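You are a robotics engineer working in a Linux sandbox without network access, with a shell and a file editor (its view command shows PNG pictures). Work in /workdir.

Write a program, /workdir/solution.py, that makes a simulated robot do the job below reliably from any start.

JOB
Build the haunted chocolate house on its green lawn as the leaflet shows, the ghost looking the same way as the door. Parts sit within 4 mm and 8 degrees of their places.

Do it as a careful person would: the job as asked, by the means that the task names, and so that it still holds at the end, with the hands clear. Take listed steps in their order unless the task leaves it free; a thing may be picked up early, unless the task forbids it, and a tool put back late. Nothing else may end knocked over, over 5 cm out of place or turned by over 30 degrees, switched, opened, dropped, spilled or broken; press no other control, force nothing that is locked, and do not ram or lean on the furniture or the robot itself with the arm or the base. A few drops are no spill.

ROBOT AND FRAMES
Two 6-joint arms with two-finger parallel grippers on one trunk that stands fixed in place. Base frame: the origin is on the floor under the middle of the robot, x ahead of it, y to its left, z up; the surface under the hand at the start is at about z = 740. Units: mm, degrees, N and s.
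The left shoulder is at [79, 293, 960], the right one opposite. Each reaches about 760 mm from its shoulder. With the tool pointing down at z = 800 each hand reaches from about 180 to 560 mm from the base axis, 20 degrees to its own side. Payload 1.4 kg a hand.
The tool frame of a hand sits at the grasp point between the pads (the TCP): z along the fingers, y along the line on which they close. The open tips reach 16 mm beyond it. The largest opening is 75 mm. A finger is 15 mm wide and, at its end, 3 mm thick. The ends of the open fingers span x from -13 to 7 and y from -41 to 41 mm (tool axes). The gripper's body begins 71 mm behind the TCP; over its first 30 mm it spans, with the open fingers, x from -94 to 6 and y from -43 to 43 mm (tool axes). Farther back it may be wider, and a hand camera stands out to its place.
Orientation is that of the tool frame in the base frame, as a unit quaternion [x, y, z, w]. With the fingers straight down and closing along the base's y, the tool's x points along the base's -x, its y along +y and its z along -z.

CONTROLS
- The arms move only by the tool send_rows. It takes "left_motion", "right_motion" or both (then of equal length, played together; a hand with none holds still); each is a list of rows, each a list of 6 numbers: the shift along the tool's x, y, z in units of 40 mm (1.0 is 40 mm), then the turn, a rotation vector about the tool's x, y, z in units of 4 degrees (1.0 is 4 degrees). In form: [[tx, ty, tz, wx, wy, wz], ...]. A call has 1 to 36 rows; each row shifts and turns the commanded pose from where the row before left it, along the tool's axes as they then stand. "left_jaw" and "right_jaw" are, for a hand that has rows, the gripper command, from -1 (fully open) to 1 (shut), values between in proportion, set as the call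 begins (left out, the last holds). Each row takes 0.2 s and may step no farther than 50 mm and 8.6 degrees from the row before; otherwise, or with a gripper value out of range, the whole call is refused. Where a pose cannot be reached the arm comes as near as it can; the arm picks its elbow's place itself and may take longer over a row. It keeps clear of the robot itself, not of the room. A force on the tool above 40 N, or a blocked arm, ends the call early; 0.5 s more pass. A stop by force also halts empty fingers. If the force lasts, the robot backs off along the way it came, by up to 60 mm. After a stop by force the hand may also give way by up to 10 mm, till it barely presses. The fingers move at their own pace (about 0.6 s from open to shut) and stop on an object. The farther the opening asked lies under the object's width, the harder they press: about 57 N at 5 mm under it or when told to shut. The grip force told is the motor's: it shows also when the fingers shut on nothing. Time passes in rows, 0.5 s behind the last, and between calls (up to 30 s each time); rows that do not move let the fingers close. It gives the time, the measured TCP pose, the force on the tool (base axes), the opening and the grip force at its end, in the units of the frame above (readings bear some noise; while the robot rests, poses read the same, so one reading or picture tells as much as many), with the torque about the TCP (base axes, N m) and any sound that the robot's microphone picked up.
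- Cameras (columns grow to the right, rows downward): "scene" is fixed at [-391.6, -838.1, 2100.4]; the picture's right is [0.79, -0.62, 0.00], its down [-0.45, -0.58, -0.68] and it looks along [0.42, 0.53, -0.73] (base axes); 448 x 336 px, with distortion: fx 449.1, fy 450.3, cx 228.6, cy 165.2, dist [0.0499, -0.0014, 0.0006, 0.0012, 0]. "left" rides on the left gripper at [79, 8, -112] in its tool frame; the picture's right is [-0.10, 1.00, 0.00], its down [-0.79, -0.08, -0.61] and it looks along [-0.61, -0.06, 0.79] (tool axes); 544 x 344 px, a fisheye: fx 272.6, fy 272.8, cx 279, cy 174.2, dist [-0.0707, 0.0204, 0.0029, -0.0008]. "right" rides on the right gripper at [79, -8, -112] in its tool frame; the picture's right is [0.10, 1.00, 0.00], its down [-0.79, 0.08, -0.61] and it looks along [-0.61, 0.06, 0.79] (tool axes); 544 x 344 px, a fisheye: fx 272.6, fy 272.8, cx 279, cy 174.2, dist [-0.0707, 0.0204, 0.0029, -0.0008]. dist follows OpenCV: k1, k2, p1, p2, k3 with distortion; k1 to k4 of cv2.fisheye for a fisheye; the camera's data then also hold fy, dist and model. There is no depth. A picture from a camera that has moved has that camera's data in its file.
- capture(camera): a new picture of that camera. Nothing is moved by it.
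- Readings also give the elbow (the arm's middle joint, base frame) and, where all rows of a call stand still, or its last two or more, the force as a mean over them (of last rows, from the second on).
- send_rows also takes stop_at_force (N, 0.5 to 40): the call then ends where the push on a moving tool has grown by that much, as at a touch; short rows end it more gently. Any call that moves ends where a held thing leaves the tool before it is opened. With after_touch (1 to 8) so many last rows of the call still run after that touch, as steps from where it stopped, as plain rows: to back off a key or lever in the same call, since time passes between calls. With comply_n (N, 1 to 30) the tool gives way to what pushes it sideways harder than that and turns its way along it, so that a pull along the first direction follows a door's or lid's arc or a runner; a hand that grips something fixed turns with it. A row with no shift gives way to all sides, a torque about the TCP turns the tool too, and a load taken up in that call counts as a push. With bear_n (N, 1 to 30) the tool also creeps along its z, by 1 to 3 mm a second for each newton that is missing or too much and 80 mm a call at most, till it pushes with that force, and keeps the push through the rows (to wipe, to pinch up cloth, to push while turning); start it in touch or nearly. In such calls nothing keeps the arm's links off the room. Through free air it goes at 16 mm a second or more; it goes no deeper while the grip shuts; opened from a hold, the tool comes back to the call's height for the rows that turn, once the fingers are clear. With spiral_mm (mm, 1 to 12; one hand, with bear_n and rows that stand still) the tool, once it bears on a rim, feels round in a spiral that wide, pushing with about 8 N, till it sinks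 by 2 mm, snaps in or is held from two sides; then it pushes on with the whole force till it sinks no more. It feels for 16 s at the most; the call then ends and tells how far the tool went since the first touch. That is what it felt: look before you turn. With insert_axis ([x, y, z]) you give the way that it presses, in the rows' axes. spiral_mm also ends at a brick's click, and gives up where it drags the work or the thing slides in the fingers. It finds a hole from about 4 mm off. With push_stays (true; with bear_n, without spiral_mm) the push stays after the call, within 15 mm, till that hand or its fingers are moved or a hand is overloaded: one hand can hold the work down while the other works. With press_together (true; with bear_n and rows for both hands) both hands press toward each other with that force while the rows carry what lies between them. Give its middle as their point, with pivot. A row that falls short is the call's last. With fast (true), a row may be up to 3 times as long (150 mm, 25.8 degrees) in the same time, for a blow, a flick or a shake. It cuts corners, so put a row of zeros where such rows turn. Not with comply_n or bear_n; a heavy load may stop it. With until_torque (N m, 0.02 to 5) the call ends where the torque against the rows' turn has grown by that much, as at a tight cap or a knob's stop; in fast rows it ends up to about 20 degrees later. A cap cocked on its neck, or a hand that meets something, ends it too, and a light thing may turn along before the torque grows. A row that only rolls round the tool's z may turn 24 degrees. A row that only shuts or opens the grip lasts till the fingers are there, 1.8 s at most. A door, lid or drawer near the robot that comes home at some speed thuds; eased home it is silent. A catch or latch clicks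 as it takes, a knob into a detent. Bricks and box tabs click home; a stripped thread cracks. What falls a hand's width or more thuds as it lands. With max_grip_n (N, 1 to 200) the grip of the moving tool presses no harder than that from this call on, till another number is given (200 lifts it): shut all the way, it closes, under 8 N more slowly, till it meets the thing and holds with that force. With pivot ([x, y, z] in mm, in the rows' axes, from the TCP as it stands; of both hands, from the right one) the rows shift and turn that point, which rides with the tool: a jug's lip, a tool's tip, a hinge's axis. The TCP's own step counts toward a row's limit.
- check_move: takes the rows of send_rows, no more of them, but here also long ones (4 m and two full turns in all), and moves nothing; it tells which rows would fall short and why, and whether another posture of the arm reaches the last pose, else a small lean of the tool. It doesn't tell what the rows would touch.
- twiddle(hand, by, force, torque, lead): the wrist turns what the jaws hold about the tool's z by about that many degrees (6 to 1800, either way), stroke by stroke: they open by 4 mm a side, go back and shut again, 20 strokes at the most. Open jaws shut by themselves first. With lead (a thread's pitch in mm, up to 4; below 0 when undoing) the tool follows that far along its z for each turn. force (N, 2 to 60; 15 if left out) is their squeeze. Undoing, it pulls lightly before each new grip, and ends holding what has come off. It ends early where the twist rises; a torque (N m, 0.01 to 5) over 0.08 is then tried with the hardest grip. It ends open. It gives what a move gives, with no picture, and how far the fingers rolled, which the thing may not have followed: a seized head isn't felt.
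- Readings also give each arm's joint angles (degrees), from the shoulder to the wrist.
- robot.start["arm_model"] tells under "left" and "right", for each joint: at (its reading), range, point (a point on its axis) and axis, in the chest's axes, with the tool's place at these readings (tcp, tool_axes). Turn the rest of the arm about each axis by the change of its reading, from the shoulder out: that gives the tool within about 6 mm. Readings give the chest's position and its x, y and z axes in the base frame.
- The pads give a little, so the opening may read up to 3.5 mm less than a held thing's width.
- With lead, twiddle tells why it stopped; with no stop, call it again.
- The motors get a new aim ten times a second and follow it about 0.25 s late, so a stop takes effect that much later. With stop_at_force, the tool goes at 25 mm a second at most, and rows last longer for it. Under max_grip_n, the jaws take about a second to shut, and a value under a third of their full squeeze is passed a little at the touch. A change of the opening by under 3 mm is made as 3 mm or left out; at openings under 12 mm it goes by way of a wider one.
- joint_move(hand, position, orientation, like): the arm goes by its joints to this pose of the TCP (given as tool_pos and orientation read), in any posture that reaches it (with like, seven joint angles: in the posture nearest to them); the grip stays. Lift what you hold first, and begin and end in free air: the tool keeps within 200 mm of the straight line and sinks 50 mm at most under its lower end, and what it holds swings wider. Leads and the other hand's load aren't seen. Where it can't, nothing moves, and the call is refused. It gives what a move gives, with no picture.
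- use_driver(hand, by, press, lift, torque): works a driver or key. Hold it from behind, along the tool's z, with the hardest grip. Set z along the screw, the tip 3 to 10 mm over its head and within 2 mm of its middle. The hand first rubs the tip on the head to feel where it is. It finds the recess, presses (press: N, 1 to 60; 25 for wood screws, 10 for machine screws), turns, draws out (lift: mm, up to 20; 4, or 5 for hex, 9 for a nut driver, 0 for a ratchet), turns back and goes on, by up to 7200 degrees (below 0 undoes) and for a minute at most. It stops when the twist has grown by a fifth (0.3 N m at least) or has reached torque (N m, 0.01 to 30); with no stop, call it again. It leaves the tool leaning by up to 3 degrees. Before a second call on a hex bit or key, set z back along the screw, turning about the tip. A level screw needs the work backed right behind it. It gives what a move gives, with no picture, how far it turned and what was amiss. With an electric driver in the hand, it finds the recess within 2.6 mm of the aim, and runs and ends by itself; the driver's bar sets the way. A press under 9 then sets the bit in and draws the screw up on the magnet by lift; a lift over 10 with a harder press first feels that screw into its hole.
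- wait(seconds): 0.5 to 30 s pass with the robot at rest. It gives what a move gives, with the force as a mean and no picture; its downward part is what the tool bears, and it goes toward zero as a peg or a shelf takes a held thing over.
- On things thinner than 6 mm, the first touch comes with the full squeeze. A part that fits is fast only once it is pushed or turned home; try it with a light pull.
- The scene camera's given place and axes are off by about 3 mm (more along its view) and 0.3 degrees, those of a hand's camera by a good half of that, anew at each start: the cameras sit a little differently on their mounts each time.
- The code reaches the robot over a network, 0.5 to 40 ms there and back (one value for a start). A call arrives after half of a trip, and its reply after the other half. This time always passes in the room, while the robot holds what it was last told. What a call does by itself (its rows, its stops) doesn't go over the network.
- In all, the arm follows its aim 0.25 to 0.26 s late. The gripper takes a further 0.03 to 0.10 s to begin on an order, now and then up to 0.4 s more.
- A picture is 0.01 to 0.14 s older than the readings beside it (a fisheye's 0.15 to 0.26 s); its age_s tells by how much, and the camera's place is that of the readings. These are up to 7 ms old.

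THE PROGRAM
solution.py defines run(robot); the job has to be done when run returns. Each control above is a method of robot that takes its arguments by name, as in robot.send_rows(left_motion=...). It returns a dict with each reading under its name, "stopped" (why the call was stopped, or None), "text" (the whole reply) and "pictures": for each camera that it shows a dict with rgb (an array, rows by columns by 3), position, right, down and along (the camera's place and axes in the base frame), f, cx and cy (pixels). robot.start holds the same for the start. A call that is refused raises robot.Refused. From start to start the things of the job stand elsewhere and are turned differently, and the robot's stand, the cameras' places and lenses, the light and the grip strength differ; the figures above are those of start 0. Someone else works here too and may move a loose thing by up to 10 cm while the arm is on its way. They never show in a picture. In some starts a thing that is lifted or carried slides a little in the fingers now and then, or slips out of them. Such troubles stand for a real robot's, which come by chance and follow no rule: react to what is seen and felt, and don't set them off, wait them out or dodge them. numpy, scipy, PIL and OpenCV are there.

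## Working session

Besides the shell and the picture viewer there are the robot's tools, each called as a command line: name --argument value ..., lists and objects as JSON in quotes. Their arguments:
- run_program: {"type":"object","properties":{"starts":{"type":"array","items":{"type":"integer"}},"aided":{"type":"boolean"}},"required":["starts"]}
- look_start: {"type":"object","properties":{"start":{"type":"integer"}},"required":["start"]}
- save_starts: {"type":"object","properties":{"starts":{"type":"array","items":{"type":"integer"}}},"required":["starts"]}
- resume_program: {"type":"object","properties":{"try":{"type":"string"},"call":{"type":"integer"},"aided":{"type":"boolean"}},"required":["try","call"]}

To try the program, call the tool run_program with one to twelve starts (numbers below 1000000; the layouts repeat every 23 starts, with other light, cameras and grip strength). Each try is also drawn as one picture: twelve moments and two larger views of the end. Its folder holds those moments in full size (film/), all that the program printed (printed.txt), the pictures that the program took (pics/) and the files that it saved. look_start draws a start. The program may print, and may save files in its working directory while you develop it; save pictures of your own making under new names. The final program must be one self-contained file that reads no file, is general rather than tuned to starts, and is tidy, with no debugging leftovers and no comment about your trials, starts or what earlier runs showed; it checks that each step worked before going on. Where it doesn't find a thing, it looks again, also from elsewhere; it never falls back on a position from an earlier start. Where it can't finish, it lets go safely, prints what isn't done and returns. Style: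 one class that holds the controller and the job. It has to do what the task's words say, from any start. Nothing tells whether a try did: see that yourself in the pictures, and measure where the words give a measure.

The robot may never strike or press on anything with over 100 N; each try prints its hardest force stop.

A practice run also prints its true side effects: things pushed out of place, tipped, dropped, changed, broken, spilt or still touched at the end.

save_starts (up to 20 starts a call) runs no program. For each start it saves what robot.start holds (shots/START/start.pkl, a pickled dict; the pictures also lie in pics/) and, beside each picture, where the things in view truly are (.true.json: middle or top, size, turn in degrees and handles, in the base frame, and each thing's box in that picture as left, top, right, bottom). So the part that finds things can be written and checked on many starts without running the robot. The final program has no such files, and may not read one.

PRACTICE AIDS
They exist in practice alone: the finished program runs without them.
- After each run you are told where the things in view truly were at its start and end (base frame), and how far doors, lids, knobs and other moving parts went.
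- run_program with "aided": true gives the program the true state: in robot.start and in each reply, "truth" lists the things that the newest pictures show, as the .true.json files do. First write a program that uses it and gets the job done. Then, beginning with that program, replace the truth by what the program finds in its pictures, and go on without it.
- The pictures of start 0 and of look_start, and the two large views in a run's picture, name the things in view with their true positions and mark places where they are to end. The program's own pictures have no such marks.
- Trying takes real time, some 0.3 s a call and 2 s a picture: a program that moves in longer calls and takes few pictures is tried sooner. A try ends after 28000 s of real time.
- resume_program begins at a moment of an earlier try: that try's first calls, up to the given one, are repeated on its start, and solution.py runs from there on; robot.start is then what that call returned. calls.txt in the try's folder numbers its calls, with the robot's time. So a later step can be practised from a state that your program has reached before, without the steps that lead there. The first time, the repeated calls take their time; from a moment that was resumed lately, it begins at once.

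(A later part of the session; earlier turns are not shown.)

```bash
cd /workdir && cat > a.py <<'E'
from ed import F
F('p3').sub("max(SL if thing","max(0.8 if thing")
F('p2').cut("SL=float(","def spread(","").sub("clip(-BC, BC)","clip(-0.7, 0.7)")
E
python3 a.py
cat > x4.py <<'E'
def main(b):
    b.resume('/workdir/runs/028_start62/ck223_rescue.pkl')
    g = [p for p in b.parts if p.kind == 'moon gable'][0]
    arm = b.arms['right']
    for xu, al, zl, grip in ((52, 15, 0, 20), (53, 12, 9.5, 20), (52, 15, 0, 8), (52.5, 17, 0, 30)):
        U = np.array([xu, 0, 68 + (55 - xu) * 50 / 55]); d = np.array([np.sin(np.radians(al)), 0, np.cos(np.radians(al))]); e = np.array([d[2], 0, -d[0]])
        w = (U[2] - zl) / d[2]; P = U - w / 2 * d + 7.5 * e
        best = None
        for side in (1, -1):
            for flip in (1, -1):
                m = np.array([side, 1, 1]); pose = b.place(g); y = pose[:3, :3] @ (d * m) * flip; y[2] = 0; y = unit(y); z = np.array([0, 0, -1.])
                T = np.eye(4); T[:3, :3] = np.c_[np.cross(y, z), y, z]; T[:3, 3] = apply(pose, P * m)[0]; T[2, 3] = TABLE + 16 + 1.2
                r = min(joint_room(b.joints_for(arm, T)), 3 * hand_room(T, 75, b.obstacles(g), floor=False))
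                if best is None or r > best[0]: best = r, between(pose, T), e * m
        r, G, E = best
        b.say('VARIANT', xu, al, zl, grip, 'w %.1f room %.1f' % (w, r))
        aim = lambda out, up: shift(z=up) @ b.place(g) @ shift(*out * E) @ G
        try:
            b.travel(arm, b.joints_for(arm, aim(9, 50)), OPEN); b.look(arm)
            b.lead(arm, lambda: aim(9, 10), (1, 0.8, 1))
            b.lead(arm, lambda: aim(9, 0), (1, 0.8, 0.8))
            b.slide(arm, aim(0, 0), 0.1); b.look(arm)
            b.say('MISS', as_step(between(aim(0, 0), b.place(arm.tool))), g.support)
            b.lead(arm, lambda: aim(0, 0), (0.8, 2, 0.9))
            b.say('MISS', as_step(between(aim(0, 0), b.place(arm.tool))), g.support)
            b.attempt(lambda: b.play(arm, [b.posture(arm)], 0.0, pressing=True, max_grip_n=grip))
            b.say('GAP', arm.gap); b.resting = False; b.look(arm); b.say('GAP', arm.gap)
            if arm.gap > 50:
                for k in range(2):
                    b.attempt(b.slide, arm, shift(z=30) @ b.place(arm.tool), 0.2)
                    b.take_readings(b.robot.wait(seconds=3)); b.say('LIFTED GAP', arm.gap, [(t['centre'], t['tilt']) for t in b.robot.capture(camera='right')['truth'] if 'moon' in t['name']])
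                b.attempt(b.slide, arm, shift(z=-58) @ b.place(arm.tool), 0.2)
                b.play(arm, [b.posture(arm)], OPEN, pressing=True)
            b.slide(arm, shift(z=40) @ b.place(arm.tool), 0.3)
        except RuntimeError as x: b.say('FAILED', x)
        g.dropped = apply(g.pose, g.shape.middle)[0, :2]
        b.find(g)
E
./build.sh dev x4.py; ls runs/028_start62/ck223*
```

```text
runs/028_start62/ck223_look.pkl
runs/028_start62/ck223_rescue.pkl
```

resume_program --try "028_start62" --call 223 --aided true

```text
start 62: the program ran to its end; ended at 639 s after 251 calls; force stops 0; side effects: none; picture: runs/029_start62/film.png
truly, at the start (base frame, mm): chocolate lawn middle [485.0, 50.0, 748.0], turned -175.0 degrees; moon gable middle [639.0, 299.0, 807.0], turned -120.0 degrees; door gable middle [597.0, 323.0, 807.0], turned -120.0 degrees; purple roof middle [620.0, -168.0, 786.0], turned 81.0 degrees; side wall middle [556.0, 347.0, 780.0], turned -120.0 degrees; side wall middle [514.0, 370.0, 780.0], turned -120.0 degrees; round tower middle [440.0, -162.0, 799.0], turned -172.0 degrees; purple spire middle [415.0, -317.0, 772.0], turned 14.0 degrees; tombstone middle [487.0, 419.0, 770.0], turned -120.0 degrees; tombstone middle [459.0, 370.0, 770.0], turned -120.0 degrees; chocolate ghost middle [681.0, 23.0, 769.0], turned -167.0 degrees; chocolate pumpkin middle [525.0, -291.0, 763.0], turned 90.0 degrees; slotted block middle [556.0, 347.0, 749.0], turned -120.0 degrees
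truly, at the end (base frame, mm): chocolate lawn middle [450.0, 85.0, 748.0], turned -118.0 degrees; moon gable middle [408.0, -195.0, 744.0], turned -149.0 degrees; door gable middle [518.0, 361.0, 807.0], turned -158.0 degrees; purple roof middle [620.0, -168.0, 786.0], turned 81.0 degrees; side wall middle [456.0, 52.0, 778.0], turned 152.0 degrees; side wall middle [505.0, 142.0, 778.0], turned 152.0 degrees; round tower middle [470.0, -152.0, 799.0], turned -163.0 degrees; purple spire middle [415.0, -317.0, 772.0], turned 14.0 degrees; tombstone middle [490.0, 504.0, 770.0], turned -158.0 degrees; tombstone middle [438.0, 483.0, 770.0], turned -158.0 degrees; chocolate ghost middle [363.0, 442.0, 769.0], turned -167.0 degrees; chocolate pumpkin middle [525.0, -291.0, 763.0], turned 90.0 degrees; slotted block middle [500.0, 405.0, 749.0], turned -158.0 degrees
real 425 s, cpu 45 s, sim 639 s, left 9
```

```bash
cd /workdir && grep -E "VARIANT|MISS|GAP|FAILED|STOP|Trouble|play r 1 " runs/029_start62/log.txt | sed -E 's/ +/ /g' | cut -c1-170
```

```text
[223 340.3] VARIANT 52 15 0 20 w 73.2 room 53.7
[250 366.4] MISS [ 3.9 0.6 -1. -0.1 0.1 0.2] 0.8507462686567164
[265 377.4] MISS [ 2.5 -1. -0. 0.4 0.8 -0. ] 0.9193548387096774
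[266 378.6] play r 1 gap 72.2 lag [-2.2 -0.6 0.3] [0.3 0.6 0.1] F [-3.2, -0.4, 2.8] 
[266 378.6] GAP 72.2
[268 379.6] GAP 71.8
[269 381.8] STOP right [-0.2, 0.1, 0.1] [29.2, 29.7, 0.0, 115.9, 35.4, 87.6, 49.3] stopped in row 5 (right hand): the held thing left the tool; the commanded pose is now 
Trouble: the arm was stopped
[271 385.3] LIFTED GAP 0.0 [([358.0, -141.0, 744.0], 90)]
[274 390.7] LIFTED GAP 0.0 [([358.0, -141.0, 744.0], 90)]
[276 394.6] play r 1 gap 74.4 lag [ 9.9 21. 13.4] [-6. 1.2 1.2] F [2.9, 3.9, 25.3] 
[295 424.6] VARIANT 53 12 9.5 20 w 61.7 room 54.3
[310 443.8] MISS [ 8.2 0.4 -1. 0.4 1.9 -0.2] 0.9038461538461539
[325 454.7] MISS [ 8.1 -0.2 -1.7 0.1 2.5 0.3] 0.9056603773584906
[326 457.1] play r 1 gap 54.0 lag [-9.1 0. 2.4] [0.4 2.3 0.4] F [-4.2, -0.2, -0.7] 
[326 457.1] GAP 54.0
[328 458.1] GAP 44.8
[329 459.3] STOP right [0.0, 1.5, 1.8] [27.3, 31.9, 0.0, 119.4, 30.0, 88.8, 37.9] stopped in row 2 (right hand): the held thing left the tool; the commanded pose is now t
[329 459.3] FAILED the arm was stopped
[348 489.3] VARIANT 52 15 0 8 w 73.2 room 44.7
[372 514.8] MISS [ 9.3 0.8 -2.8 -0.4 2.3 0.5] 0.9137931034482759
[387 525.7] MISS [ 9.4 0.9 -2.6 0.1 2.7 0.5] 0.9285714285714286
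[388 531.5] play r 1 gap 40.0 lag [ -9.5 -10.9 2.4] [ 2.4 2.2 -1.6] F [-0.5, -5.1, 31.3] 
[388 531.5] GAP 40.0
[390 532.5] GAP 40.0
[391 534.7] STOP right [0.6, 0.0, -0.4] [24.3, 30.5, 0.0, 114.9, 38.7, 90.6, 22.3] None
[391 534.7] FAILED the arm is held back
[409 562.8] VARIANT 52.5 17 0 30 w 73.5 room 39.9
[436 590.3] MISS [ 9.9 -0.1 -1.8 0.2 2.2 -0.2] 0.9649122807017544
[451 601.2] MISS [ 9.7 -0.2 -2.2 -0.1 2.3 0.2] 0.9464285714285714
[452 605.4] play r 1 gap 0.0 lag [ -8.3 -10.3 1.5] [ 2.2 2. -1.4] F [-2.8, -3.0, 18.9] 
[452 605.4] GAP 0.0
[454 606.4] GAP 0.0
```

```bash
cd /workdir && awk -F'[][ ]+' '($2>=386 && $2<=398) || ($2>=468 && $2<=480) || ($2>=497 && $2<=546)' runs/028_start67/log.txt | grep -v "look [lr]" | sed -E 's/ +/ /g; s/\[ /[/g' | cut -c1-170; grep -h -A9 "TAKE tower.*pinch" runs/028_start48/log.txt runs/026*/log.txt runs/025*/log.txt| grep -E "TAKE|play . 1 gap" | sed -E 's/ +/ /g; s/\[ /[/g' | cut -c1-120
```

```text
[386 561.5] colours tower 0.83 [520.8 165.5 773.5]
[386 561.5] seek fallen tower 0.83 0.63 0.51 0.38 0.36 0.28 0.24 0.23 | 0.61 0.60 0.59 0.61 0.18 0.55 0.49 0.39 0.59 0.20 0.35 0.25 0.26 0.27 (array([520.9, 164.8, 770.8]
[386 561.5] inspected towe:21/56
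[386 561.5] RESCUE tower 8.520148360034941 0.7s
[386 561.5] TAKE tower left lean -110 [-0. 0. 55.] w 40 gap 64.0 pinch cost 8.5
[387 568.4] play l 9 gap 65.0 lag [-1.5 0.2 0.5] [-0.1 0.3 -0.4] F [-0.6, 0.5, 0.5] 
[390 571.1] play l 4 gap 65.0 lag [-0.5 -0.4 -0. ] [-0.1 -0.4 -0.2] F [0.3, 0.2, 0.3] 
[393 574.8] play l 8 gap 65.0 lag [0.6 -1.2 0.8] [-0. -0.2 -0. ] F [0.5, 0.0, -0.5] 
[396 578.2] play l 1 gap 38.4 lag [-0. 0. -0.3] [-0.1 -0.1 -0. ] F [0.5, 0.0, 1.9] 
[397 580.9] STOP left [2.8, -0.5, 0.5] [15.1, 59.1, 0.0, 50.2, 68.3, 98.0, 59.3] stopped in row 8 (left hand): the held thing left the tool; the commanded pose is now the
[397 580.9] FIND tower True 0 [529.9 163.8]
[398 583.6] play l 11 gap 74.9 lag [1.2 0.7 0.3] [-0.4 0.1 -0.2] F [0.9, 0.0, -0.7] 
[468 691.1] colours tower 0.81 [528.2 162.1 774.2]
[468 691.1] seek fallen tower 0.81 0.48 0.45 0.42 0.24 0.22 0.21 0.17 | 0.63 0.66 0.60 0.54 0.44 0.38 0.46 0.38 0.19 0.31 0.26 0.35 0.21 0.20 (array([527.9, 161.4, 770.5]
[468 691.1] RESCUE tower 8.626579579628029 1.2s
[468 691.1] TAKE tower left lean -110 [0. -0. 55.] w 40 gap 64.0 pinch cost 8.6
[469 698.0] play l 9 gap 64.3 lag [0.3 -0.2 1. ] [-0.1 0.1 -0.5] F [-1.2, 0.0, 0.9] 
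[472 700.6] play l 4 gap 64.3 lag [-0. 0.5 -0.1] [-0.3 -0. -0. ] F [-1.4, -0.1, -0.4] 
[475 704.1] play l 8 gap 64.3 lag [-0.2 0.7 0.4] [-0.2 -0.3 0. ] F [-0.4, -0.2, -0.4] 
[478 707.2] play l 1 gap 38.4 lag [-0.1 -0. -0.2] [0.2 -0.1 -0. ] F [2.0, -0.9, 1.7] 
[479 710.0] STOP left [-1.6, 0.3, -0.7] [15.5, 59.2, 0.0, 45.2, 73.8, 98.6, 62.4] stopped in row 10 (left hand): the held thing left the tool; the commanded pose is now t
[479 710.0] FIND tower True 0 [529.7 160.7]
[480 712.9] play l 12 gap 74.9 lag [0.8 1.1 -0.5] [-0.2 0. -0.4] F [0.0, -0.1, 0.8] 
[497 739.0] colours tower 0.83 [540.5 156.5 770.8]
[497 739.0] seek fallen tower 0.83 0.60 0.46 0.45 0.34 0.34 0.27 0.24 | 0.69 0.28 0.56 0.17 0.54 0.21 0.21 0.41 (array([540. , 156.3, 769.6]), 'tilt 99') 3.5s [([539.0, 1
[497 739.0] RESCUE tower 8.364561247027625 0.8s
[497 739.0] TAKE tower left lean -120 [-0. -0. 55.] w 40 gap 56.0 pinch cost 8.4
[498 747.0] play l 11 gap 55.7 lag [0.4 -0.2 0.1] [0. 0.2 -0.3] F [-2.1, 1.5, 0.2] 
[501 749.7] play l 4 gap 55.7 lag [-0.4 -0.2 0.9] [0. -0.1 -0.3] F [1.2, 0.1, 0.3] 
[504 753.2] play l 8 gap 55.7 lag [-0.8 0.2 1.1] [-0. -0.1 -0.2] F [-0.4, 0.0, 0.3] 
[507 756.2] play l 1 gap 38.4 lag [0. 0.1 0.7] [-0.1 -0.2 0. ] F [-0.9, -0.2, 1.1] 
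[508 758.8] play l 10 gap 38.4 lag [-0.8 -0. -1.2] [-0.1 -0.1 0.1] F [-0.6, 0.8, -1.3] 
[510 759.8] in hand [-0.2 -0.2 1.4 -0.1 -0.1 0.2]
[511 765.5] play l 24 gap 38.4 lag [0.1 2. -1. ] [-0.4 0.4 -0.7] F [0.3, 0.1, 0.2] 
[513 766.5] in hand [-0.7 -0.1 2.3 -0.2 -0. -0.1]
[513 766.5] TAKE tower right lean 0 [0. 0. 100.] w 40 gap 56 over cost 4.0
[514 771.4] play r 21 gap 55.9 lag [-1. -1.6 -0.5] [0.3 -0. 0.5] F [0.2, -0.3, 0.8] 
[516 772.5] in hand [-0.6 -0.1 2.2 -0.2 0.1 -0.1]
[517 774.9] play r 7 gap 55.9 lag [-0.7 -0. 2.1] [0.1 -0.1 -0.5] F [-0.4, -1.0, -0.7] 
[519 775.9] in hand [-0.5 -0.1 2.1 -0.3 0.1 -0.2]
[520 778.3] play r 7 gap 55.9 lag [0.1 0. 0.9] [-0.2 -0.2 -0.1] F [0.1, 0.5, 1.0] 
[522 779.3] in hand [-0.3 -0.1 2. -0.3 0.1 -0.2]
[523 781.2] play r 1 gap 37.9 lag [0.1 -0.9 0. ] [0.1 0.2 0.2] F [-0.6, -0.4, 0.2] 
[524 782.2] play l 1 gap 52.1 lag [0.1 1.5 -0.6] [0.1 0.2 -0.2] F [0.2, 0.7, 0.5] 
[525 782.9] play l 1 gap 52.1 lag [0. 0.5 0.2] [0.3 -0.2 -0.1] F [-0.6, 0.7, 0.0] 
[526 784.8] play l 7 gap 52.1 lag [0.2 0. -0.2] [0.3 -0.2 0.2] F [-0.5, -0.5, -0.2] 
[528 785.8] in hand [0.5 -0.1 0.6 0.1 -0.7 -0.3]
[529 791.9] play l 27 gap 52.1 lag [1. -0.5 -1. ] [0.4 -0. 0.3] F [-0.4, -0.1, 0.6] 
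[530 798.2] play r 26 gap 38.2 lag [-0.2 0.2 -0. ] [-0.1 -0.2 -0.2] F [0.9, -0.2, 0.1] 
[532 799.2] in hand [0.4 -0. 2.1 -0.3 -0.6 -0.4]
[532 799.2] SET DOWN tower
[533 801.6] play r 8 gap 38.2 lag [0.9 0.8 1.3] [0. 0.1 -0. ] F [-0.3, 0.0, 0.3] 
[535 802.6] in hand [0.2 -0. 2.4 -0.4 -0.6 -0.5] to seat [-1.4 0. 14.8 -0. 0.1 0.1]
[536 803.9] play r 3 gap 38.2 lag [1. 0.2 1.1] [-0.1 0.1 -0. ] F [-0.9, -0.5, -0.5] 
[538 805.0] in hand [0. -0. 2.7 -0.5 -0.5 -0.7] to seat [-1.3 0.4 4.9 -0.1 0.2 0.2]
[539 806.7] play r 5 gap 38.2 lag [-0.4 0. 0.2] [0. 0.1 0.2] F [0.4, -0.4, -0.3] 
[540 807.4] play r 1 gap 38.2 lag [-0.5 0.3 -0.2] [0. -0. 0.] F [0.5, 0.3, 0.0] 
[541 808.8] play r 1 gap 64.3 lag [-0.6 0.4 -0.3] [0.1 0.1 0. ] F [0.2, -0.2, -0.4] ['heard: thud, thud']
[542 810.7] play r 7 gap 64.3 lag [-0.2 0.3 -1.9] [0.1 0.1 0. ] F [0.7, -0.5, 0.7] 
[544 811.7] FIND tower True 0 None
[545 815.5] play r 15 gap 74.9 lag [0.7 -0.5 -0.9] [0.1 -0.1 0.4] F [-1.4, 0.5, -0.4] 
[319 550.8] TAKE tower left lean -120 [0. 0. 55.] w 40 gap 64.0 pinch cost 8.3
[329 567.0] play l 1 gap 38.4 lag [0.7 -0. 1.4] [0. -0.1 -0. ] F [0.1, 0.2, 1.8] 
[66 121.6] TAKE tower right lean 100 [0. 0. 55.] w 40 gap 64.0 pinch cost 7.8
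[89 179.9] TAKE tower right lean 100 [0.2 0. 55. ] w 40 gap 64.0 pinch cost 8.2
[112 239.3] TAKE tower right lean 100 [0.5 0.1 54.9] w 40 gap 64.0 pinch cost 7.9
[135 298.4] TAKE tower right lean 100 [0.4 0.1 54.9] w 40 gap 64.0 pinch cost 8.2
[158 358.7] TAKE tower right lean 100 [0. 0. 55.] w 40 gap 64.0 pinch cost 7.4
[181 418.9] TAKE tower right lean 100 [0.5 -0.1 54.9] w 40 gap 64.0 pinch cost 7.9
[204 477.9] TAKE tower right lean 90 [-0. 0. 35.] w 40 gap 64.0 pinch cost 7.0
[214 500.6] play r 1 gap 38.2 lag [0.9 -0.2 -0.7] [0. 0.1 0.1] F [-0.9, -1.2, 0.4] 
[193 345.4] TAKE tower right lean 160 [0. 0. 55.] w 40 gap 64.0 pinch cost 10.0
[203 363.1] play r 1 gap 38.6 lag [0.6 0.5 0.2] [0. -0.1 -0. ] F [1.3, 0.5, 0.0] 
```

```bash
cd /workdir && export OMP_NUM_THREADS=1 OPENBLAS_NUM_THREADS=1 && grep -n "def find_edge(" -A24 src/p2.py; cat > a.py <<'E'
from rs import *
E=[180,280,180,280,180,280,230,280,230,180,180,330,180,330,280,180,280,280,230,230,180,330,180]
for run in sorted(glob.glob('runs/02[5-8]_*')):
    f=sorted(glob.glob(run+'/ck*_advance.pkl'))
    if f:
        b=loadck(run[5:],os.path.basename(f[0])[2:5],'advance');s=int(run.split('start')[1]);print(s,int(b.edge-E[s%23]),end='; ')
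E
python3 a.py
```

```text
681:    def find_edge(self, views):
682-        """Finds where the table begins: before that the pictures show something else, or nothing."""
683-        xs = np.arange(WORK_AREA[0][0], 400, 3.0)
684-        grid = np.stack(np.meshgrid(xs, np.arange(-400, 501, 10.0), TABLE), -1)[:, :, 0]
685-        votes = np.full(grid.shape[:2], -0.02)
686-        for view in views:
687-            self.follow(view.arm, view.joints)
688-            rays = unit(apply(np.linalg.inv(self.place(view.arm.camera)), grid))
689-            pixels = to_pixels(view.lens, rays)
690-            bare = self.framed(view, pixels) & (self.cast(view, rays.reshape(-1, 3))[1] < 0).reshape(votes.shape)
691-            votes += bare * (sample(view.odds[COLOUR['table']], pixels) - 0.3)
692-        self.take_readings(self.reply)
693-        feet = [apply(thing.pose, thing.shape.corners)[:, 0].min() for thing in self.things
694-                if thing.parent is None and thing.pose is not None]
695-        self.edge = min(xs[np.cumsum(votes.sum(0)).argmin()] + 3, *feet)
0 9; 1 5; 10 9; 11 0; 2 6; 3 2; 4 6; 5 2; 6 1; 7 -1; 8 10; 9 9; 35 6; 36 0; 37 5; 38 6; 39 5; 40 5; 41 7; 43 9; 44 0; 45 9; 46 9; 88 4; 47 5; 48 6; 49 5; 50 8; 51 2; 52 4; 53 5; 54 7; 59 0; 60 5; 62 5; 67 -123; 
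```

```bash
cd /workdir && export OMP_NUM_THREADS=1 OPENBLAS_NUM_THREADS=1 && cat > a.py <<'E'
from rs import *
import montage
run='028_start67';ims=[]
log=pickle.load(open(f'runs/{run}/calls.pkl','rb'))
caps=[c[0] for c in log if c[1]=='capture'][:8]
for n in caps[:6]:
    b,arm=load(run,n);b.resting=True;v=Builder.look(b,arm)
    print(n,arm.hand,v.table)
    ims.append(np.hstack([v.rgb[::2,::2,::-1],np.repeat(255*v.odds[COLOUR['table']][::2,::2,None],3,2)]).astype(np.uint8))
cv2.imwrite('/tmp/m.png',montage.mont(ims,2))
E
python3 a.py; grep -n "^WORK_AREA" src/p1.py; sed -n '/^SHADES\|^PALETTE\|^COLOUR/,/^$/p' src/p1.py | head -50
```

```text
4 right [ 5.1  0.3 -0.4]
7 right [ 5.1  0.3 -0.4]
10 right [ 5.2  0.3 -0.4]
13 right [ 5.1  0.3 -0.4]
17 left [ 5.3  0.3 -0.4]
20 left [ 5.   0.3 -0.3]
457:WORK_AREA = (150, 800), (-470, 640)
COLOURS = {
    'table': ((-0.70, 0.04, -0.03), (0.08, -0.01, 0.01), (0.12, 0.025, 0.04)),
    'wood': ((-1.05, 0.14, -0.15), (-0.15, 0.05, 0.04), (0.15, 0.03, 0.06)),
    'green': ((-1.25, -0.70, -0.20), (-0.40, -0.60, 0.02), (0.17, 0.075, 0.06)),
    'moss': ((-1.90, -0.65, -0.25), (-1.20, -0.72, -0.20), (0.25, 0.14, 0.14)),
    'hole': ((-1.65, -0.62, -0.16), (-0.55, -0.16, 0.27), (0.42, 0.10, 0.09)),
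    'grey': ((-1.40, 0.05, -0.04), (-0.10, -0.21, 0.33), (0.36, 0.045, 0.055)),
    'brown': ((-1.90, 0.30, -0.25), (-0.70, 0.06, 0.20), (0.22, 0.07, 0.13)),
    'yellow': ((-1.60, 0.18, -1.00), (-0.55, 0.06, -1.05), (0.20, 0.06, 0.24)),
    'orange': ((-1.30, 0.56, -1.05), (-0.18, 0.36, -0.22), (0.18, 0.05, 0.15)),
    'purple': ((-0.92, 0.23, 0.88), (-0.22, 0.02, 0.70), (0.20, 0.06, 0.16)),
    'cream': ((-0.55, -0.01, 0.03), (0.32, -0.14, 0.23), (0.14, 0.025, 0.035)),
    'paper': ((-0.15, -0.15, 0.27), (0.35, -0.17, 0.30), (0.12, 0.025, 0.035)),
    'black': ((-1.70, -0.08, 0.18), (-0.85, -0.16, 0.31), (0.20, 0.045, 0.08)),
}
COLOUR = {name: index for index, name in enumerate(COLOURS)}
DARK, LIGHT, BLUR = np.array(list(COLOURS.values()), np.float32).transpose(1, 0, 2)
COLOUR_VOLUME = BLUR.prod(1) * (1 + length((LIGHT - DARK) / BLUR) / 2.5)
TO_SHADES = np.array([[1 / 3, 1, 0], [1 / 3, -1, -1], [1 / 3, 0, 1]], np.float32)
# What the lawn's green light, or the hand's shadow, may add to a shade.
TINTS = np.array([(0, 0, 0), (0, -0.22, -0.03), (0, -0.44, -0.06), (-0.55, 0, 0)], np.float32)
CONTRAST = np.array([0.25, 0.07, 0.10], np.float32)
```

View /tmp/m.png

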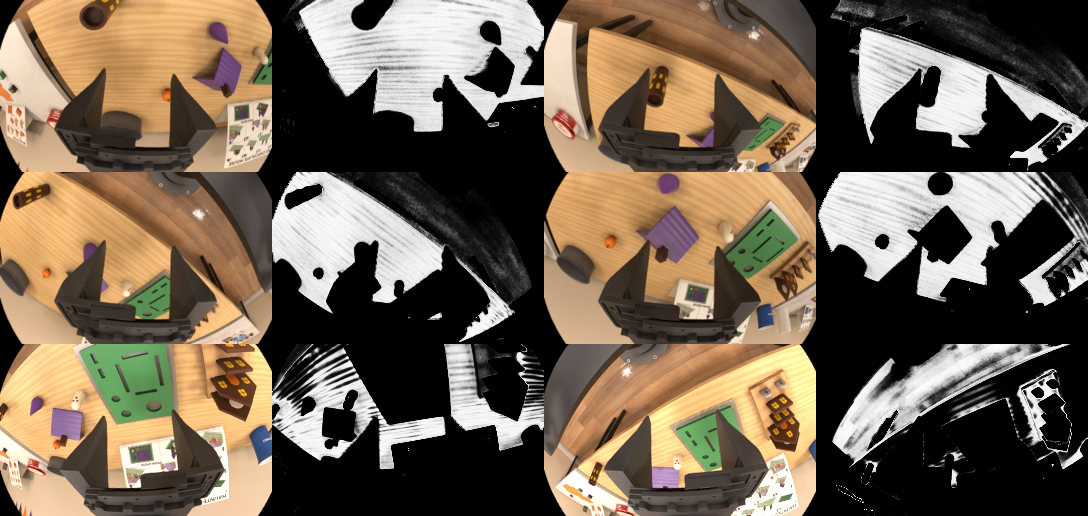

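```bash
cd /workdir && export OMP_NUM_THREADS=1 OPENBLAS_NUM_THREADS=1 && cat > a.py <<'E'
from ed import F
F('p2').sub("""        bare = ((np.abs(spots[:, 0] - 450) < 250) & (np.abs(spots[:, 1]) < 650) & (rays[:, 2] > 0.55)
""","""        bare = ((spots[:, 0] > self.edge + 10) & (spots[:, 0] < 720) & (np.abs(spots[:, 1]) < 600) & (rays[:, 2] > 0.55)
""")
F('p2').sub("""GABLE_PINCHES = [((side * x, 0, z), line, width) for side in (-1, 1) for x, z, line, width in
                 ((55.2, 38.9, (0.14 * side, 0, 0.99), 61.3), (42, 24, (0, 1, 0), 8), (38, 66, (0, 1, 0), 8))]""",
"""GABLE_PINCHES = [((side * x, 0, z), (0, 1, 0), 8) for side in (-1, 1) for x, z in ((42, 24), (38, 66))]""")
E
python3 a.py; cat > eg.py <<'E'
# table edge replay
from rs import *
E=[180,280,180,280,180,280,230,280,230,180,180,330,180,330,280,180,280,280,230,230,180,330,180]
for run in sorted(r for p in sys.argv[1:] for r in glob.glob('runs/'+p+'*')):
    f=sorted(glob.glob(run+'/ck*_advance.pkl'))
    if f:
        n0=int(os.path.basename(f[0])[2:5]);b=loadck(run[5:],n0,'advance');s=int(run.split('start')[1]);b.edge=340.;V=[]
        for c in pickle.load(open(run+'/calls.pkl','rb')):
            if c[1]=='capture' and c[0]<=n0:
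                cam,pic,last,_=picture(run[5:],c[0]);b.take_readings(last);V.append(b.make_view(b.arms[cam],pic))
        b.find_edge(V);T=np.array([[*v.table,v.arm.hand=='left'] for v in V])
        print(s,int(b.edge-E[s%23]),'%.2f'%max(np.ptp(T[T[:,3]==k,2]) for k in (0,1)),end='; ',flush=True)
E
python3 eg.py 026 027 028
```

```text
0 12 0.01; 1 2 0.01; 10 9 0.01; 11 0 0.01; 2 9 0.01; 3 5 0.01; 4 9 0.01; 5 2 0.01; 6 4 0.01; 7 -1 0.01; 8 10 0.01; 9 9 0.02; 35 6 0.01; 36 0 0.02; 37 5 0.01; 38 6 0.01; 39 5 0.01; 40 5 0.01; 41 7 0.01; 43 9 0.01; 44 0 0.02; 45 9 0.01; 46 9 0.01; 88 4 0.01; 47 5 0.01; 48 9 0.01; 49 2 0.01; 50 8 0.01; 51 2 0.01; 52 4 0.01; 53 5 0.01; 54 7 0.01; 59 0 0.02; 60 5 0.01; 62 5 0.01; 67 3 0.01; 
```

```bash
cd /workdir && W=700 ./ev.sh 028_start{47,48,49,50,51,52,53,54,59,60}; python3 is.py 028 | cut -c1-200 | tail -12
```

```text
== 028_start47
26 DRAG lawn [508 33 -23] -> [428 33 -103] 9; 37 STOP left [-0, 0, -0] [39, 46, 0, 89, 22, 62, -51] None; the lawn slipped out; 38 FIND lawn True 0 None; 138 DRAG block [559 295 -95] -> [459 335 -45] 6; 242 DRAG block [465 335 -47. ] -> [545 295 -97. ] 6; 
== 028_start48
218 STOP left [-4, 2, -1] [41, 68, 0, 26, 70, 103, -108] stopped in row 5 (left hand): the force on the tool p; 2x the arm was stopped; 219 STOP left [1, -1, -1] [41, 68, 0, 28, 71, 103, -108] stopped in row 4 (left hand): the force on the tool p; 219 FIND tower False 2 None; 248 STOP left [1, -0, 0] [43, 68, 0, 25, 73, 111, -101] None; 2x a pose is out of reach; 252 STOP left [-2, 0, -0] [21, 61, 0, 34, 74, 65, 102] None; 252 FIND tower False 2 None; 291 STOP left [-0, 0, 10] [-10, 53, 0, 60, 68, 54, 78] None; the arm is held back; 300 STOP left [0, 0, 0] [-12, 55, 0, 59, 69, 51, 74] stopped in row 7 (left hand): the held thing left the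 too; the tower slipped out; 300 FIND tower True 0 [539
== 028_start49
571 final side wall [-0 -0 -4. 0 -2 0] False; 597 PLACED side wall [-0 -0 -4. 0 -2 0] False; 694 PLACED roof [0 -4. -0. 0 0 -0] False; 
== 028_start50
26 DRAG lawn [412. 129 87] -> [372. 129 147] 7; 526 final roof [-0 -5. -0 -0 -0 -0. ] False; 
== 028_start51
26 DRAG lawn [548 158 0] -> [468 158 0] 5; 180 DRAG block [587 417 -123] -> [447 457 -73] 8; 233 DRAG block [451 458 -74] -> [531 418 -124] 6; 253 DRAG block [533 421 -123] -> [593 421 -123] 4; the roof is not where it was; 276 FIND roof True 1 None; 
== 028_start52
26 DRAG lawn [502 163 -112] -> [422 123 167] 9; 647 final roof [0 3 -0 -0 0. 0] False; 
== 028_start53
26 DRAG lawn [524. 206 176] -> [444. 166 176] 5; 2x the lawn is not where it was; 611 FIND lawn True 0 None; 642 FIND lawn True 0 None; 
== 028_start54
109 DRAG block [481 474 -74] -> [381 474 -34] 6; 197 DRAG block [386 475 -36] -> [466 475 -76] 5; 4x the ghost is not where it was; 447 FIND ghost True 0 None; 483 STOP right [-0, 0, 0] [10, 26, 0, 101, 49, 89, 38] stopped in row 6 (right hand): the held thing left the ; the ghost slipped out; 483 FIND ghost True 0 [392 -205]; 501 RESCUE ghost 11 3s; 536 FIND ghost False 2 None; 554 RESCUE ghost 28 3s; 582 RESCUE ghost 22 8s; 589 FIND ghost True 1 None; 610 RESCUE ghost 10 4s; 
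== 028_start59
26 DRAG lawn [561 250 -176] -> [481 210 -176] 5; 444 STOP left [-0, -0, -0] [-20, 45, 0, 68, 65, 90, -34] None; the tombstone slipped out; 444 FIND tombstone True 0 [447 471]; 
== 028_start60
26 DRAG lawn [496 116 99] -> [456 156 179] 9; 143 DRAG block [486 392 -86] -> [446 392 -116] 4; 235 DRAG block [449 392 -114. ] -> [489 392 -84. ] 4; 
ghost31 9 -40:25,46 -32:33 -24:25,132 -8:21 8:25,32 24:33
      long [('028/53', -24, 132)]
mpkin39 10 -48:21 0:25,29 8:25,29,40 16:4×37^54
      long []
spire46 10 -48:29 -32:21,25,25 -16:21,42 0:17,17,21 8:21
      long []
stone30 16 -56:25,25 -48:40 0:21,21,25 8:48,56,82 16:21,21,25 24:4×24^63
      long [('028/52', 8, 82)]
stone8 4 -16:40 -8:55 16:32,62
      long []
tower40 10 -48:17,21 -32:42 -24:46,63 -16:5×25^42
      long []
```

```bash
cd /workdir && for r in runs/028_*; do echo "${r:14}: $(grep -A1 -E '(PLACED|final) roof' $r/log.txt | grep -E 'roof' | sed -E 's/ +/ /g; s/\[ /[/g; s/^\[([0-9]+) [0-9.]+\]/\1/; s/truth purple roof/T/; s/PLACED roof/P/; s/final roof/F/; s/\[806.*//; s/\[80.*//' | tr '\n' ' ')"; done | cut -c1-420; sed -n '/def check_house/,/^$/p;/def let_go/,/^$/p' src/dev.py
```

```text
47: 294 P [0.1 -0.8 -0.2 0.1 -0.1 -0.1] True 294 T [-25.5 22.5 112. ] 0.0  601 F [0.5 0.5 0.1 0.1 -0.1 0.1] True 
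48: 214 P [-0.1 0.8 0. 0. -0.5 -0.2] True 214 T [-25.4 21.6 112. ] 0.0  640 F [-0.4 0.2 -0.4 0. -0.1 -0.1] True 
49: 267 P [1.7 -1.5 -1.2 0.2 -0.3 -0.8] True 267 T [-24.8 23. 112. ] -1.0  571 F [0.1 -0.4 -0.3 0.2 -0. -0.4] True 694 P [0.1 -4. -0. 0.2 0.2 -0.3] False 694 T [-24.7 27.1 112. ] -1.0  724 P [0.1 -0.4 0.1 0.2 0.3 0.1] True 724 T [-24.8 23. 112. ] 0.0  740 F [-0.1 -0.4 -0.1 -0. -0.1 -0.2] True 
50: 220 P [-0.2 0. -0. -0.1 0. 0.2] True 220 T [-25.6 20.7 112. ] -180.0  526 F [-0.8 -5. -0.2 -0.1 -0.1 -0. ] False 556 P [-0.7 0.3 -0.3 0.3 -0. -0.1] True 556 T [-26.1 22.9 112. ] -180.0  574 F [-0.7 0.5 -0.3 0. -0. -0.1] True 
51: 310 P [0.2 0.7 0. -0.1 -0. 0.1] True 310 T [-25.6 20.5 112. ] 0.0  640 F [-0.1 1.2 -0.5 0. 0.1 -0.4] True 
52: 298 P [0.4 2.1 0.1 -0.1 0.1 0. ] True 298 T [-25. 19.7 112. ] -180.0  647 F [0.6 3.1 -0.2 -0.1 0. 0.2] False 677 P [0.2 -1.6 0.1 0. 0.1 0.2] True 677 T [-25.4 22.7 112. ] -180.0  695 F [0.4 -1. -0.4 -0.1 0.1 0.2] True 
53: 228 P [-0.2 -1.9 -0. -0.3 -0.7 -0.9] True 228 T [-25.2 22.7 112. ] 0.0  735 F [0.9 0.2 -0.1 -0. 0.1 0. ] True 
54: 251 P [0.2 -1.1 -0.2 -0.1 -0.4 -0.4] True 251 T [-24.8 23.5 112. ] 179.0  737 F [0.2 -2. -0.4 -0.4 -0.1 -0.4] True 
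59: 283 P [-0.2 -1.4 -0. 0. -0.5 -0.1] True 283 T [-24.9 22.3 112. ] -180.0  624 F [0.1 -0.2 -0.2 -0. -0. 0.1] True 
60: 290 P [-0. -0.9 0. -0.1 1.1 -0. ] True 290 T [-24.5 20.3 112. ] -180.0  653 F [-0.7 -1.2 -0.3 -0.1 0.1 0. ] True 
62: 
67: 275 P [-0.8 -5.2 -1.2 -0.2 0.5 0.1] False 275 T [-25. 25.9 112. ] 0.0  305 P [-0.4 2.1 -0.4 0.5 0.3 0. ] True 305 T [-24.4 20.9 112. ] 0.0  
    def check_house(s):
        s.checkpoint('check')
        s.say('CHECK')
        super().check_house()
        for thing in s.parts:
            if thing.parent is thing.base: s.tell_seat('  final', thing)
```

```bash
cd /workdir && awk -F'[][ ]+' '($2>=196 && $2<=300) || /Trouble/' runs/028_start48/log.txt | grep -v "look [lr]\|colours\|seek\|in hand" | sed -E 's/ +/ /g; s/\[ /[/g' | cut -c1-150 | head -52
```

```text
[199 295.4] play l 2 gap 19.2 lag [-1. -0.3 -0.3] [0. 0.2 -0.1] F [1.3, -0.1, -1.3] 
[203 298.4] play l 4 gap 19.2 lag [-0.2 -0.6 1.4] [-0. -0.2 -0. ] F [-0.4, -0.4, -1.1] 
[207 301.4] play l 5 gap 19.2 lag [-0.1 -0.2 1.5] [-0.1 -0.2 -0.1] F [0.1, 1.0, 0.6] 
[208 302.1] play l 1 gap 19.2 lag [0.5 -0.8 0.8] [0. -0. -0.] F [-0.4, -0.6, -2.1] 
[209 303.1] play l 1 gap 43.1 lag [2.7 -1.2 2.4] [0.1 -0.8 0.1] F [-0.7, -0.3, 0.8] 
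[210 308.4] play r 24 gap 75.0 lag [0.3 -0.5 -0.1] [-0.1 0.1 -0.2] F [0.2, -0.2, 0.2] 
[211 310.4] play l 7 gap 43.1 lag [3.5 -1. 1.8] [-0. -1.1 0.2] F [0.2, -0.6, -0.8] 
[212 312.3] play l 7 gap 75.0 lag [1.8 -0.3 0.5] [-0. -1. -0.1] F [-0.4, 0.5, -0.2] 
[214 313.3] inspected roof:79/136
[214 313.3] PLACED roof [-0.1 0.8 0. 0. -0.5 -0.2] True
[214 313.3] truth purple roof [-25.4 21.6 112. ] 0.0 [806.0, 898.0]
[214 313.3] TAKE tower left lean 16 [0. 0. 100.] w 40 gap 64.0 cost 7.0
[215 319.2] play l 22 gap 65.1 lag [4.4 -3.6 3.5] [-1.4 0.8 -0.8] F [-2.4, 1.7, -1.0] 
[218 322.4] STOP left [-4.4, 2.7, -1.5] [41.0, 68.9, 0.0, 26.6, 70.0, 103.6, -108.7] stopped in row 5 (left hand): the force on the tool passed its li
Trouble: the arm was stopped
[218 322.4] TAKE tower left lean 24 [0. 0. 100.] w 40 gap 64.0 cost 7.3
[219 324.1] STOP left [1.8, -1.7, -1.1] [41.1, 68.8, 0.0, 28.3, 71.8, 103.5, -108.7] stopped in row 4 (left hand): the force on the tool passed its li
Trouble: the arm was stopped
[219 324.1] FIND tower False 2 None
[220 326.0] play l 7 gap 65.1 lag [0.9 -1.3 4.5] [-1.1 0.5 -0.5] F [-0.7, 1.2, -0.6] 
[221 330.9] play l 22 gap 75.0 lag [1.8 -0.6 2.6] [0.4 -0.6 0.2] F [0.0, -1.0, -0.6] 
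[224 336.7] play l 19 gap 75.0 lag [0.5 3.1 -5.5] [0.5 0.1 -0. ] F [-0.5, 0.9, 0.4] 
[225 341.4] play r 21 gap 75.0 lag [-2. 0.9 0.4] [-0. 0.1 -0.1] F [-0.5, -0.4, 0.2] 
[228 347.5] play r 21 gap 75.0 lag [0.8 0.1 0.7] [-0.1 0.3 -0.2] F [0.7, -0.5, 0.2] 
[229 352.3] play l 21 gap 75.0 lag [0.6 -0.9 3.5] [-0.6 -0.5 -0.2] F [-0.5, 0.1, 1.3] 
[232 357.1] play l 5 gap 75.0 lag [1.2 -1.8 2.9] [-0.5 -0.9 0.5] F [-2.0, 0.7, -0.3] 
[235 361.5] play l 13 gap 75.0 lag [0.4 -1.1 1.2] [0.4 -0. 0.1] F [-0.7, -0.1, -0.4] 
[238 367.4] play l 20 gap 75.0 lag [-0.9 1. -0.1] [-0.1 0.1 -0. ] F [0.6, 0.2, -0.7] 
[239 372.1] play r 21 gap 75.0 lag [-0.7 -0.4 0.2] [-0. 0. -0.] F [-1.4, -0.5, 0.4] 
[241 373.1] TAKE tower left lean 24 [0. 0. 100.] w 40 gap 64.0 cost 7.3
[242 381.2] play r 21 gap 75.0 lag [-0.3 0. -0.8] [-0.3 0. -0.2] F [0.8, -0.4, 0.3] 
[243 387.3] play l 28 gap 65.7 lag [-0.1 -0.9 0. ] [-0.4 0.1 -0.7] F [-1.3, 1.5, -0.4] 
[246 390.1] play l 4 gap 65.7 lag [5.3 -6.2 0.7] [-1.9 0.4 -0.8] F [0.5, -0.7, 0.0] 
[248 391.1] STOP left [1.0, -0.3, 0.4] [43.8, 68.3, 0.0, 25.7, 73.7, 111.5, -101.4] None
Trouble: a pose is out of reach
[248 391.1] TAKE tower left lean 24 [0. 0. 100.] w 40 gap 64.0 cost 6.8
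[249 394.1] play l 8 gap 65.7 lag [-3.4 4.6 5.4] [1.9 -0.4 0.8] F [0.2, -0.3, 0.3] 
[250 401.0] play l 32 gap 65.7 lag [-1.2 4. 0.9] [-0.4 -1.2 -0. ] F [-1.2, 0.9, -0.4] 
[252 402.0] STOP left [-2.0, 0.5, -0.6] [21.2, 61.0, 0.0, 34.3, 74.8, 65.7, 102.9] None
Trouble: a pose is out of reach
[252 402.0] FIND tower False 2 None
[253 405.8] play l 14 gap 74.7 lag [-3.4 4. -0. ] [-1.3 1.6 -0.1] F [1.3, -1.2, 0.6] 
[256 411.8] play l 20 gap 74.7 lag [-0.7 1.9 10.6] [-1.3 -0.2 -0. ] F [0.8, 0.1, 0.1] 
[257 416.5] play r 21 gap 75.0 lag [-2. -0.2 1.1] [0.1 -0.1 0. ] F [-2.1, -1.2, -0.8] 
[260 422.7] play r 21 gap 75.0 lag [1.3 -1.6 -0.8] [-0.2 -0. -0.4] F [1.0, -0.1, 0.3] 
[261 427.4] play l 21 gap 74.7 lag [-0.1 2. 3.2] [0.3 0.6 -0.2] F [-1.0, 0.0, -0.3] 
[264 432.3] play l 5 gap 74.7 lag [-0.1 -0.9 2.9] [0.1 0.3 0.2] F [-1.8, 0.3, -0.2] 
[267 436.7] play l 13 gap 74.7 lag [-2.3 0.6 -0.3] [-0.4 0.7 0.2] F [1.0, -0.1, -0.4] 
[270 442.6] play l 20 gap 74.7 lag [-0.4 -1.1 2.4] [-0.5 -0.1 -0. ] F [0.3, 0.8, -0.6] 
[271 447.3] play r 21 gap 75.0 lag [1.9 -1.5 0.1] [-0. 0.3 0.1] F [-2.9, -0.2, -0.7] 
[273 448.3] TAKE tower left lean 24 [0. 0. 100.] w 40 gap 64.0 cost 7.4
[274 456.6] play r 21 gap 75.0 lag [0.5 -0.3 -0. ] [-0.1 -0.1 -0.4] F [0.2, -1.4, 1.0] 
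```

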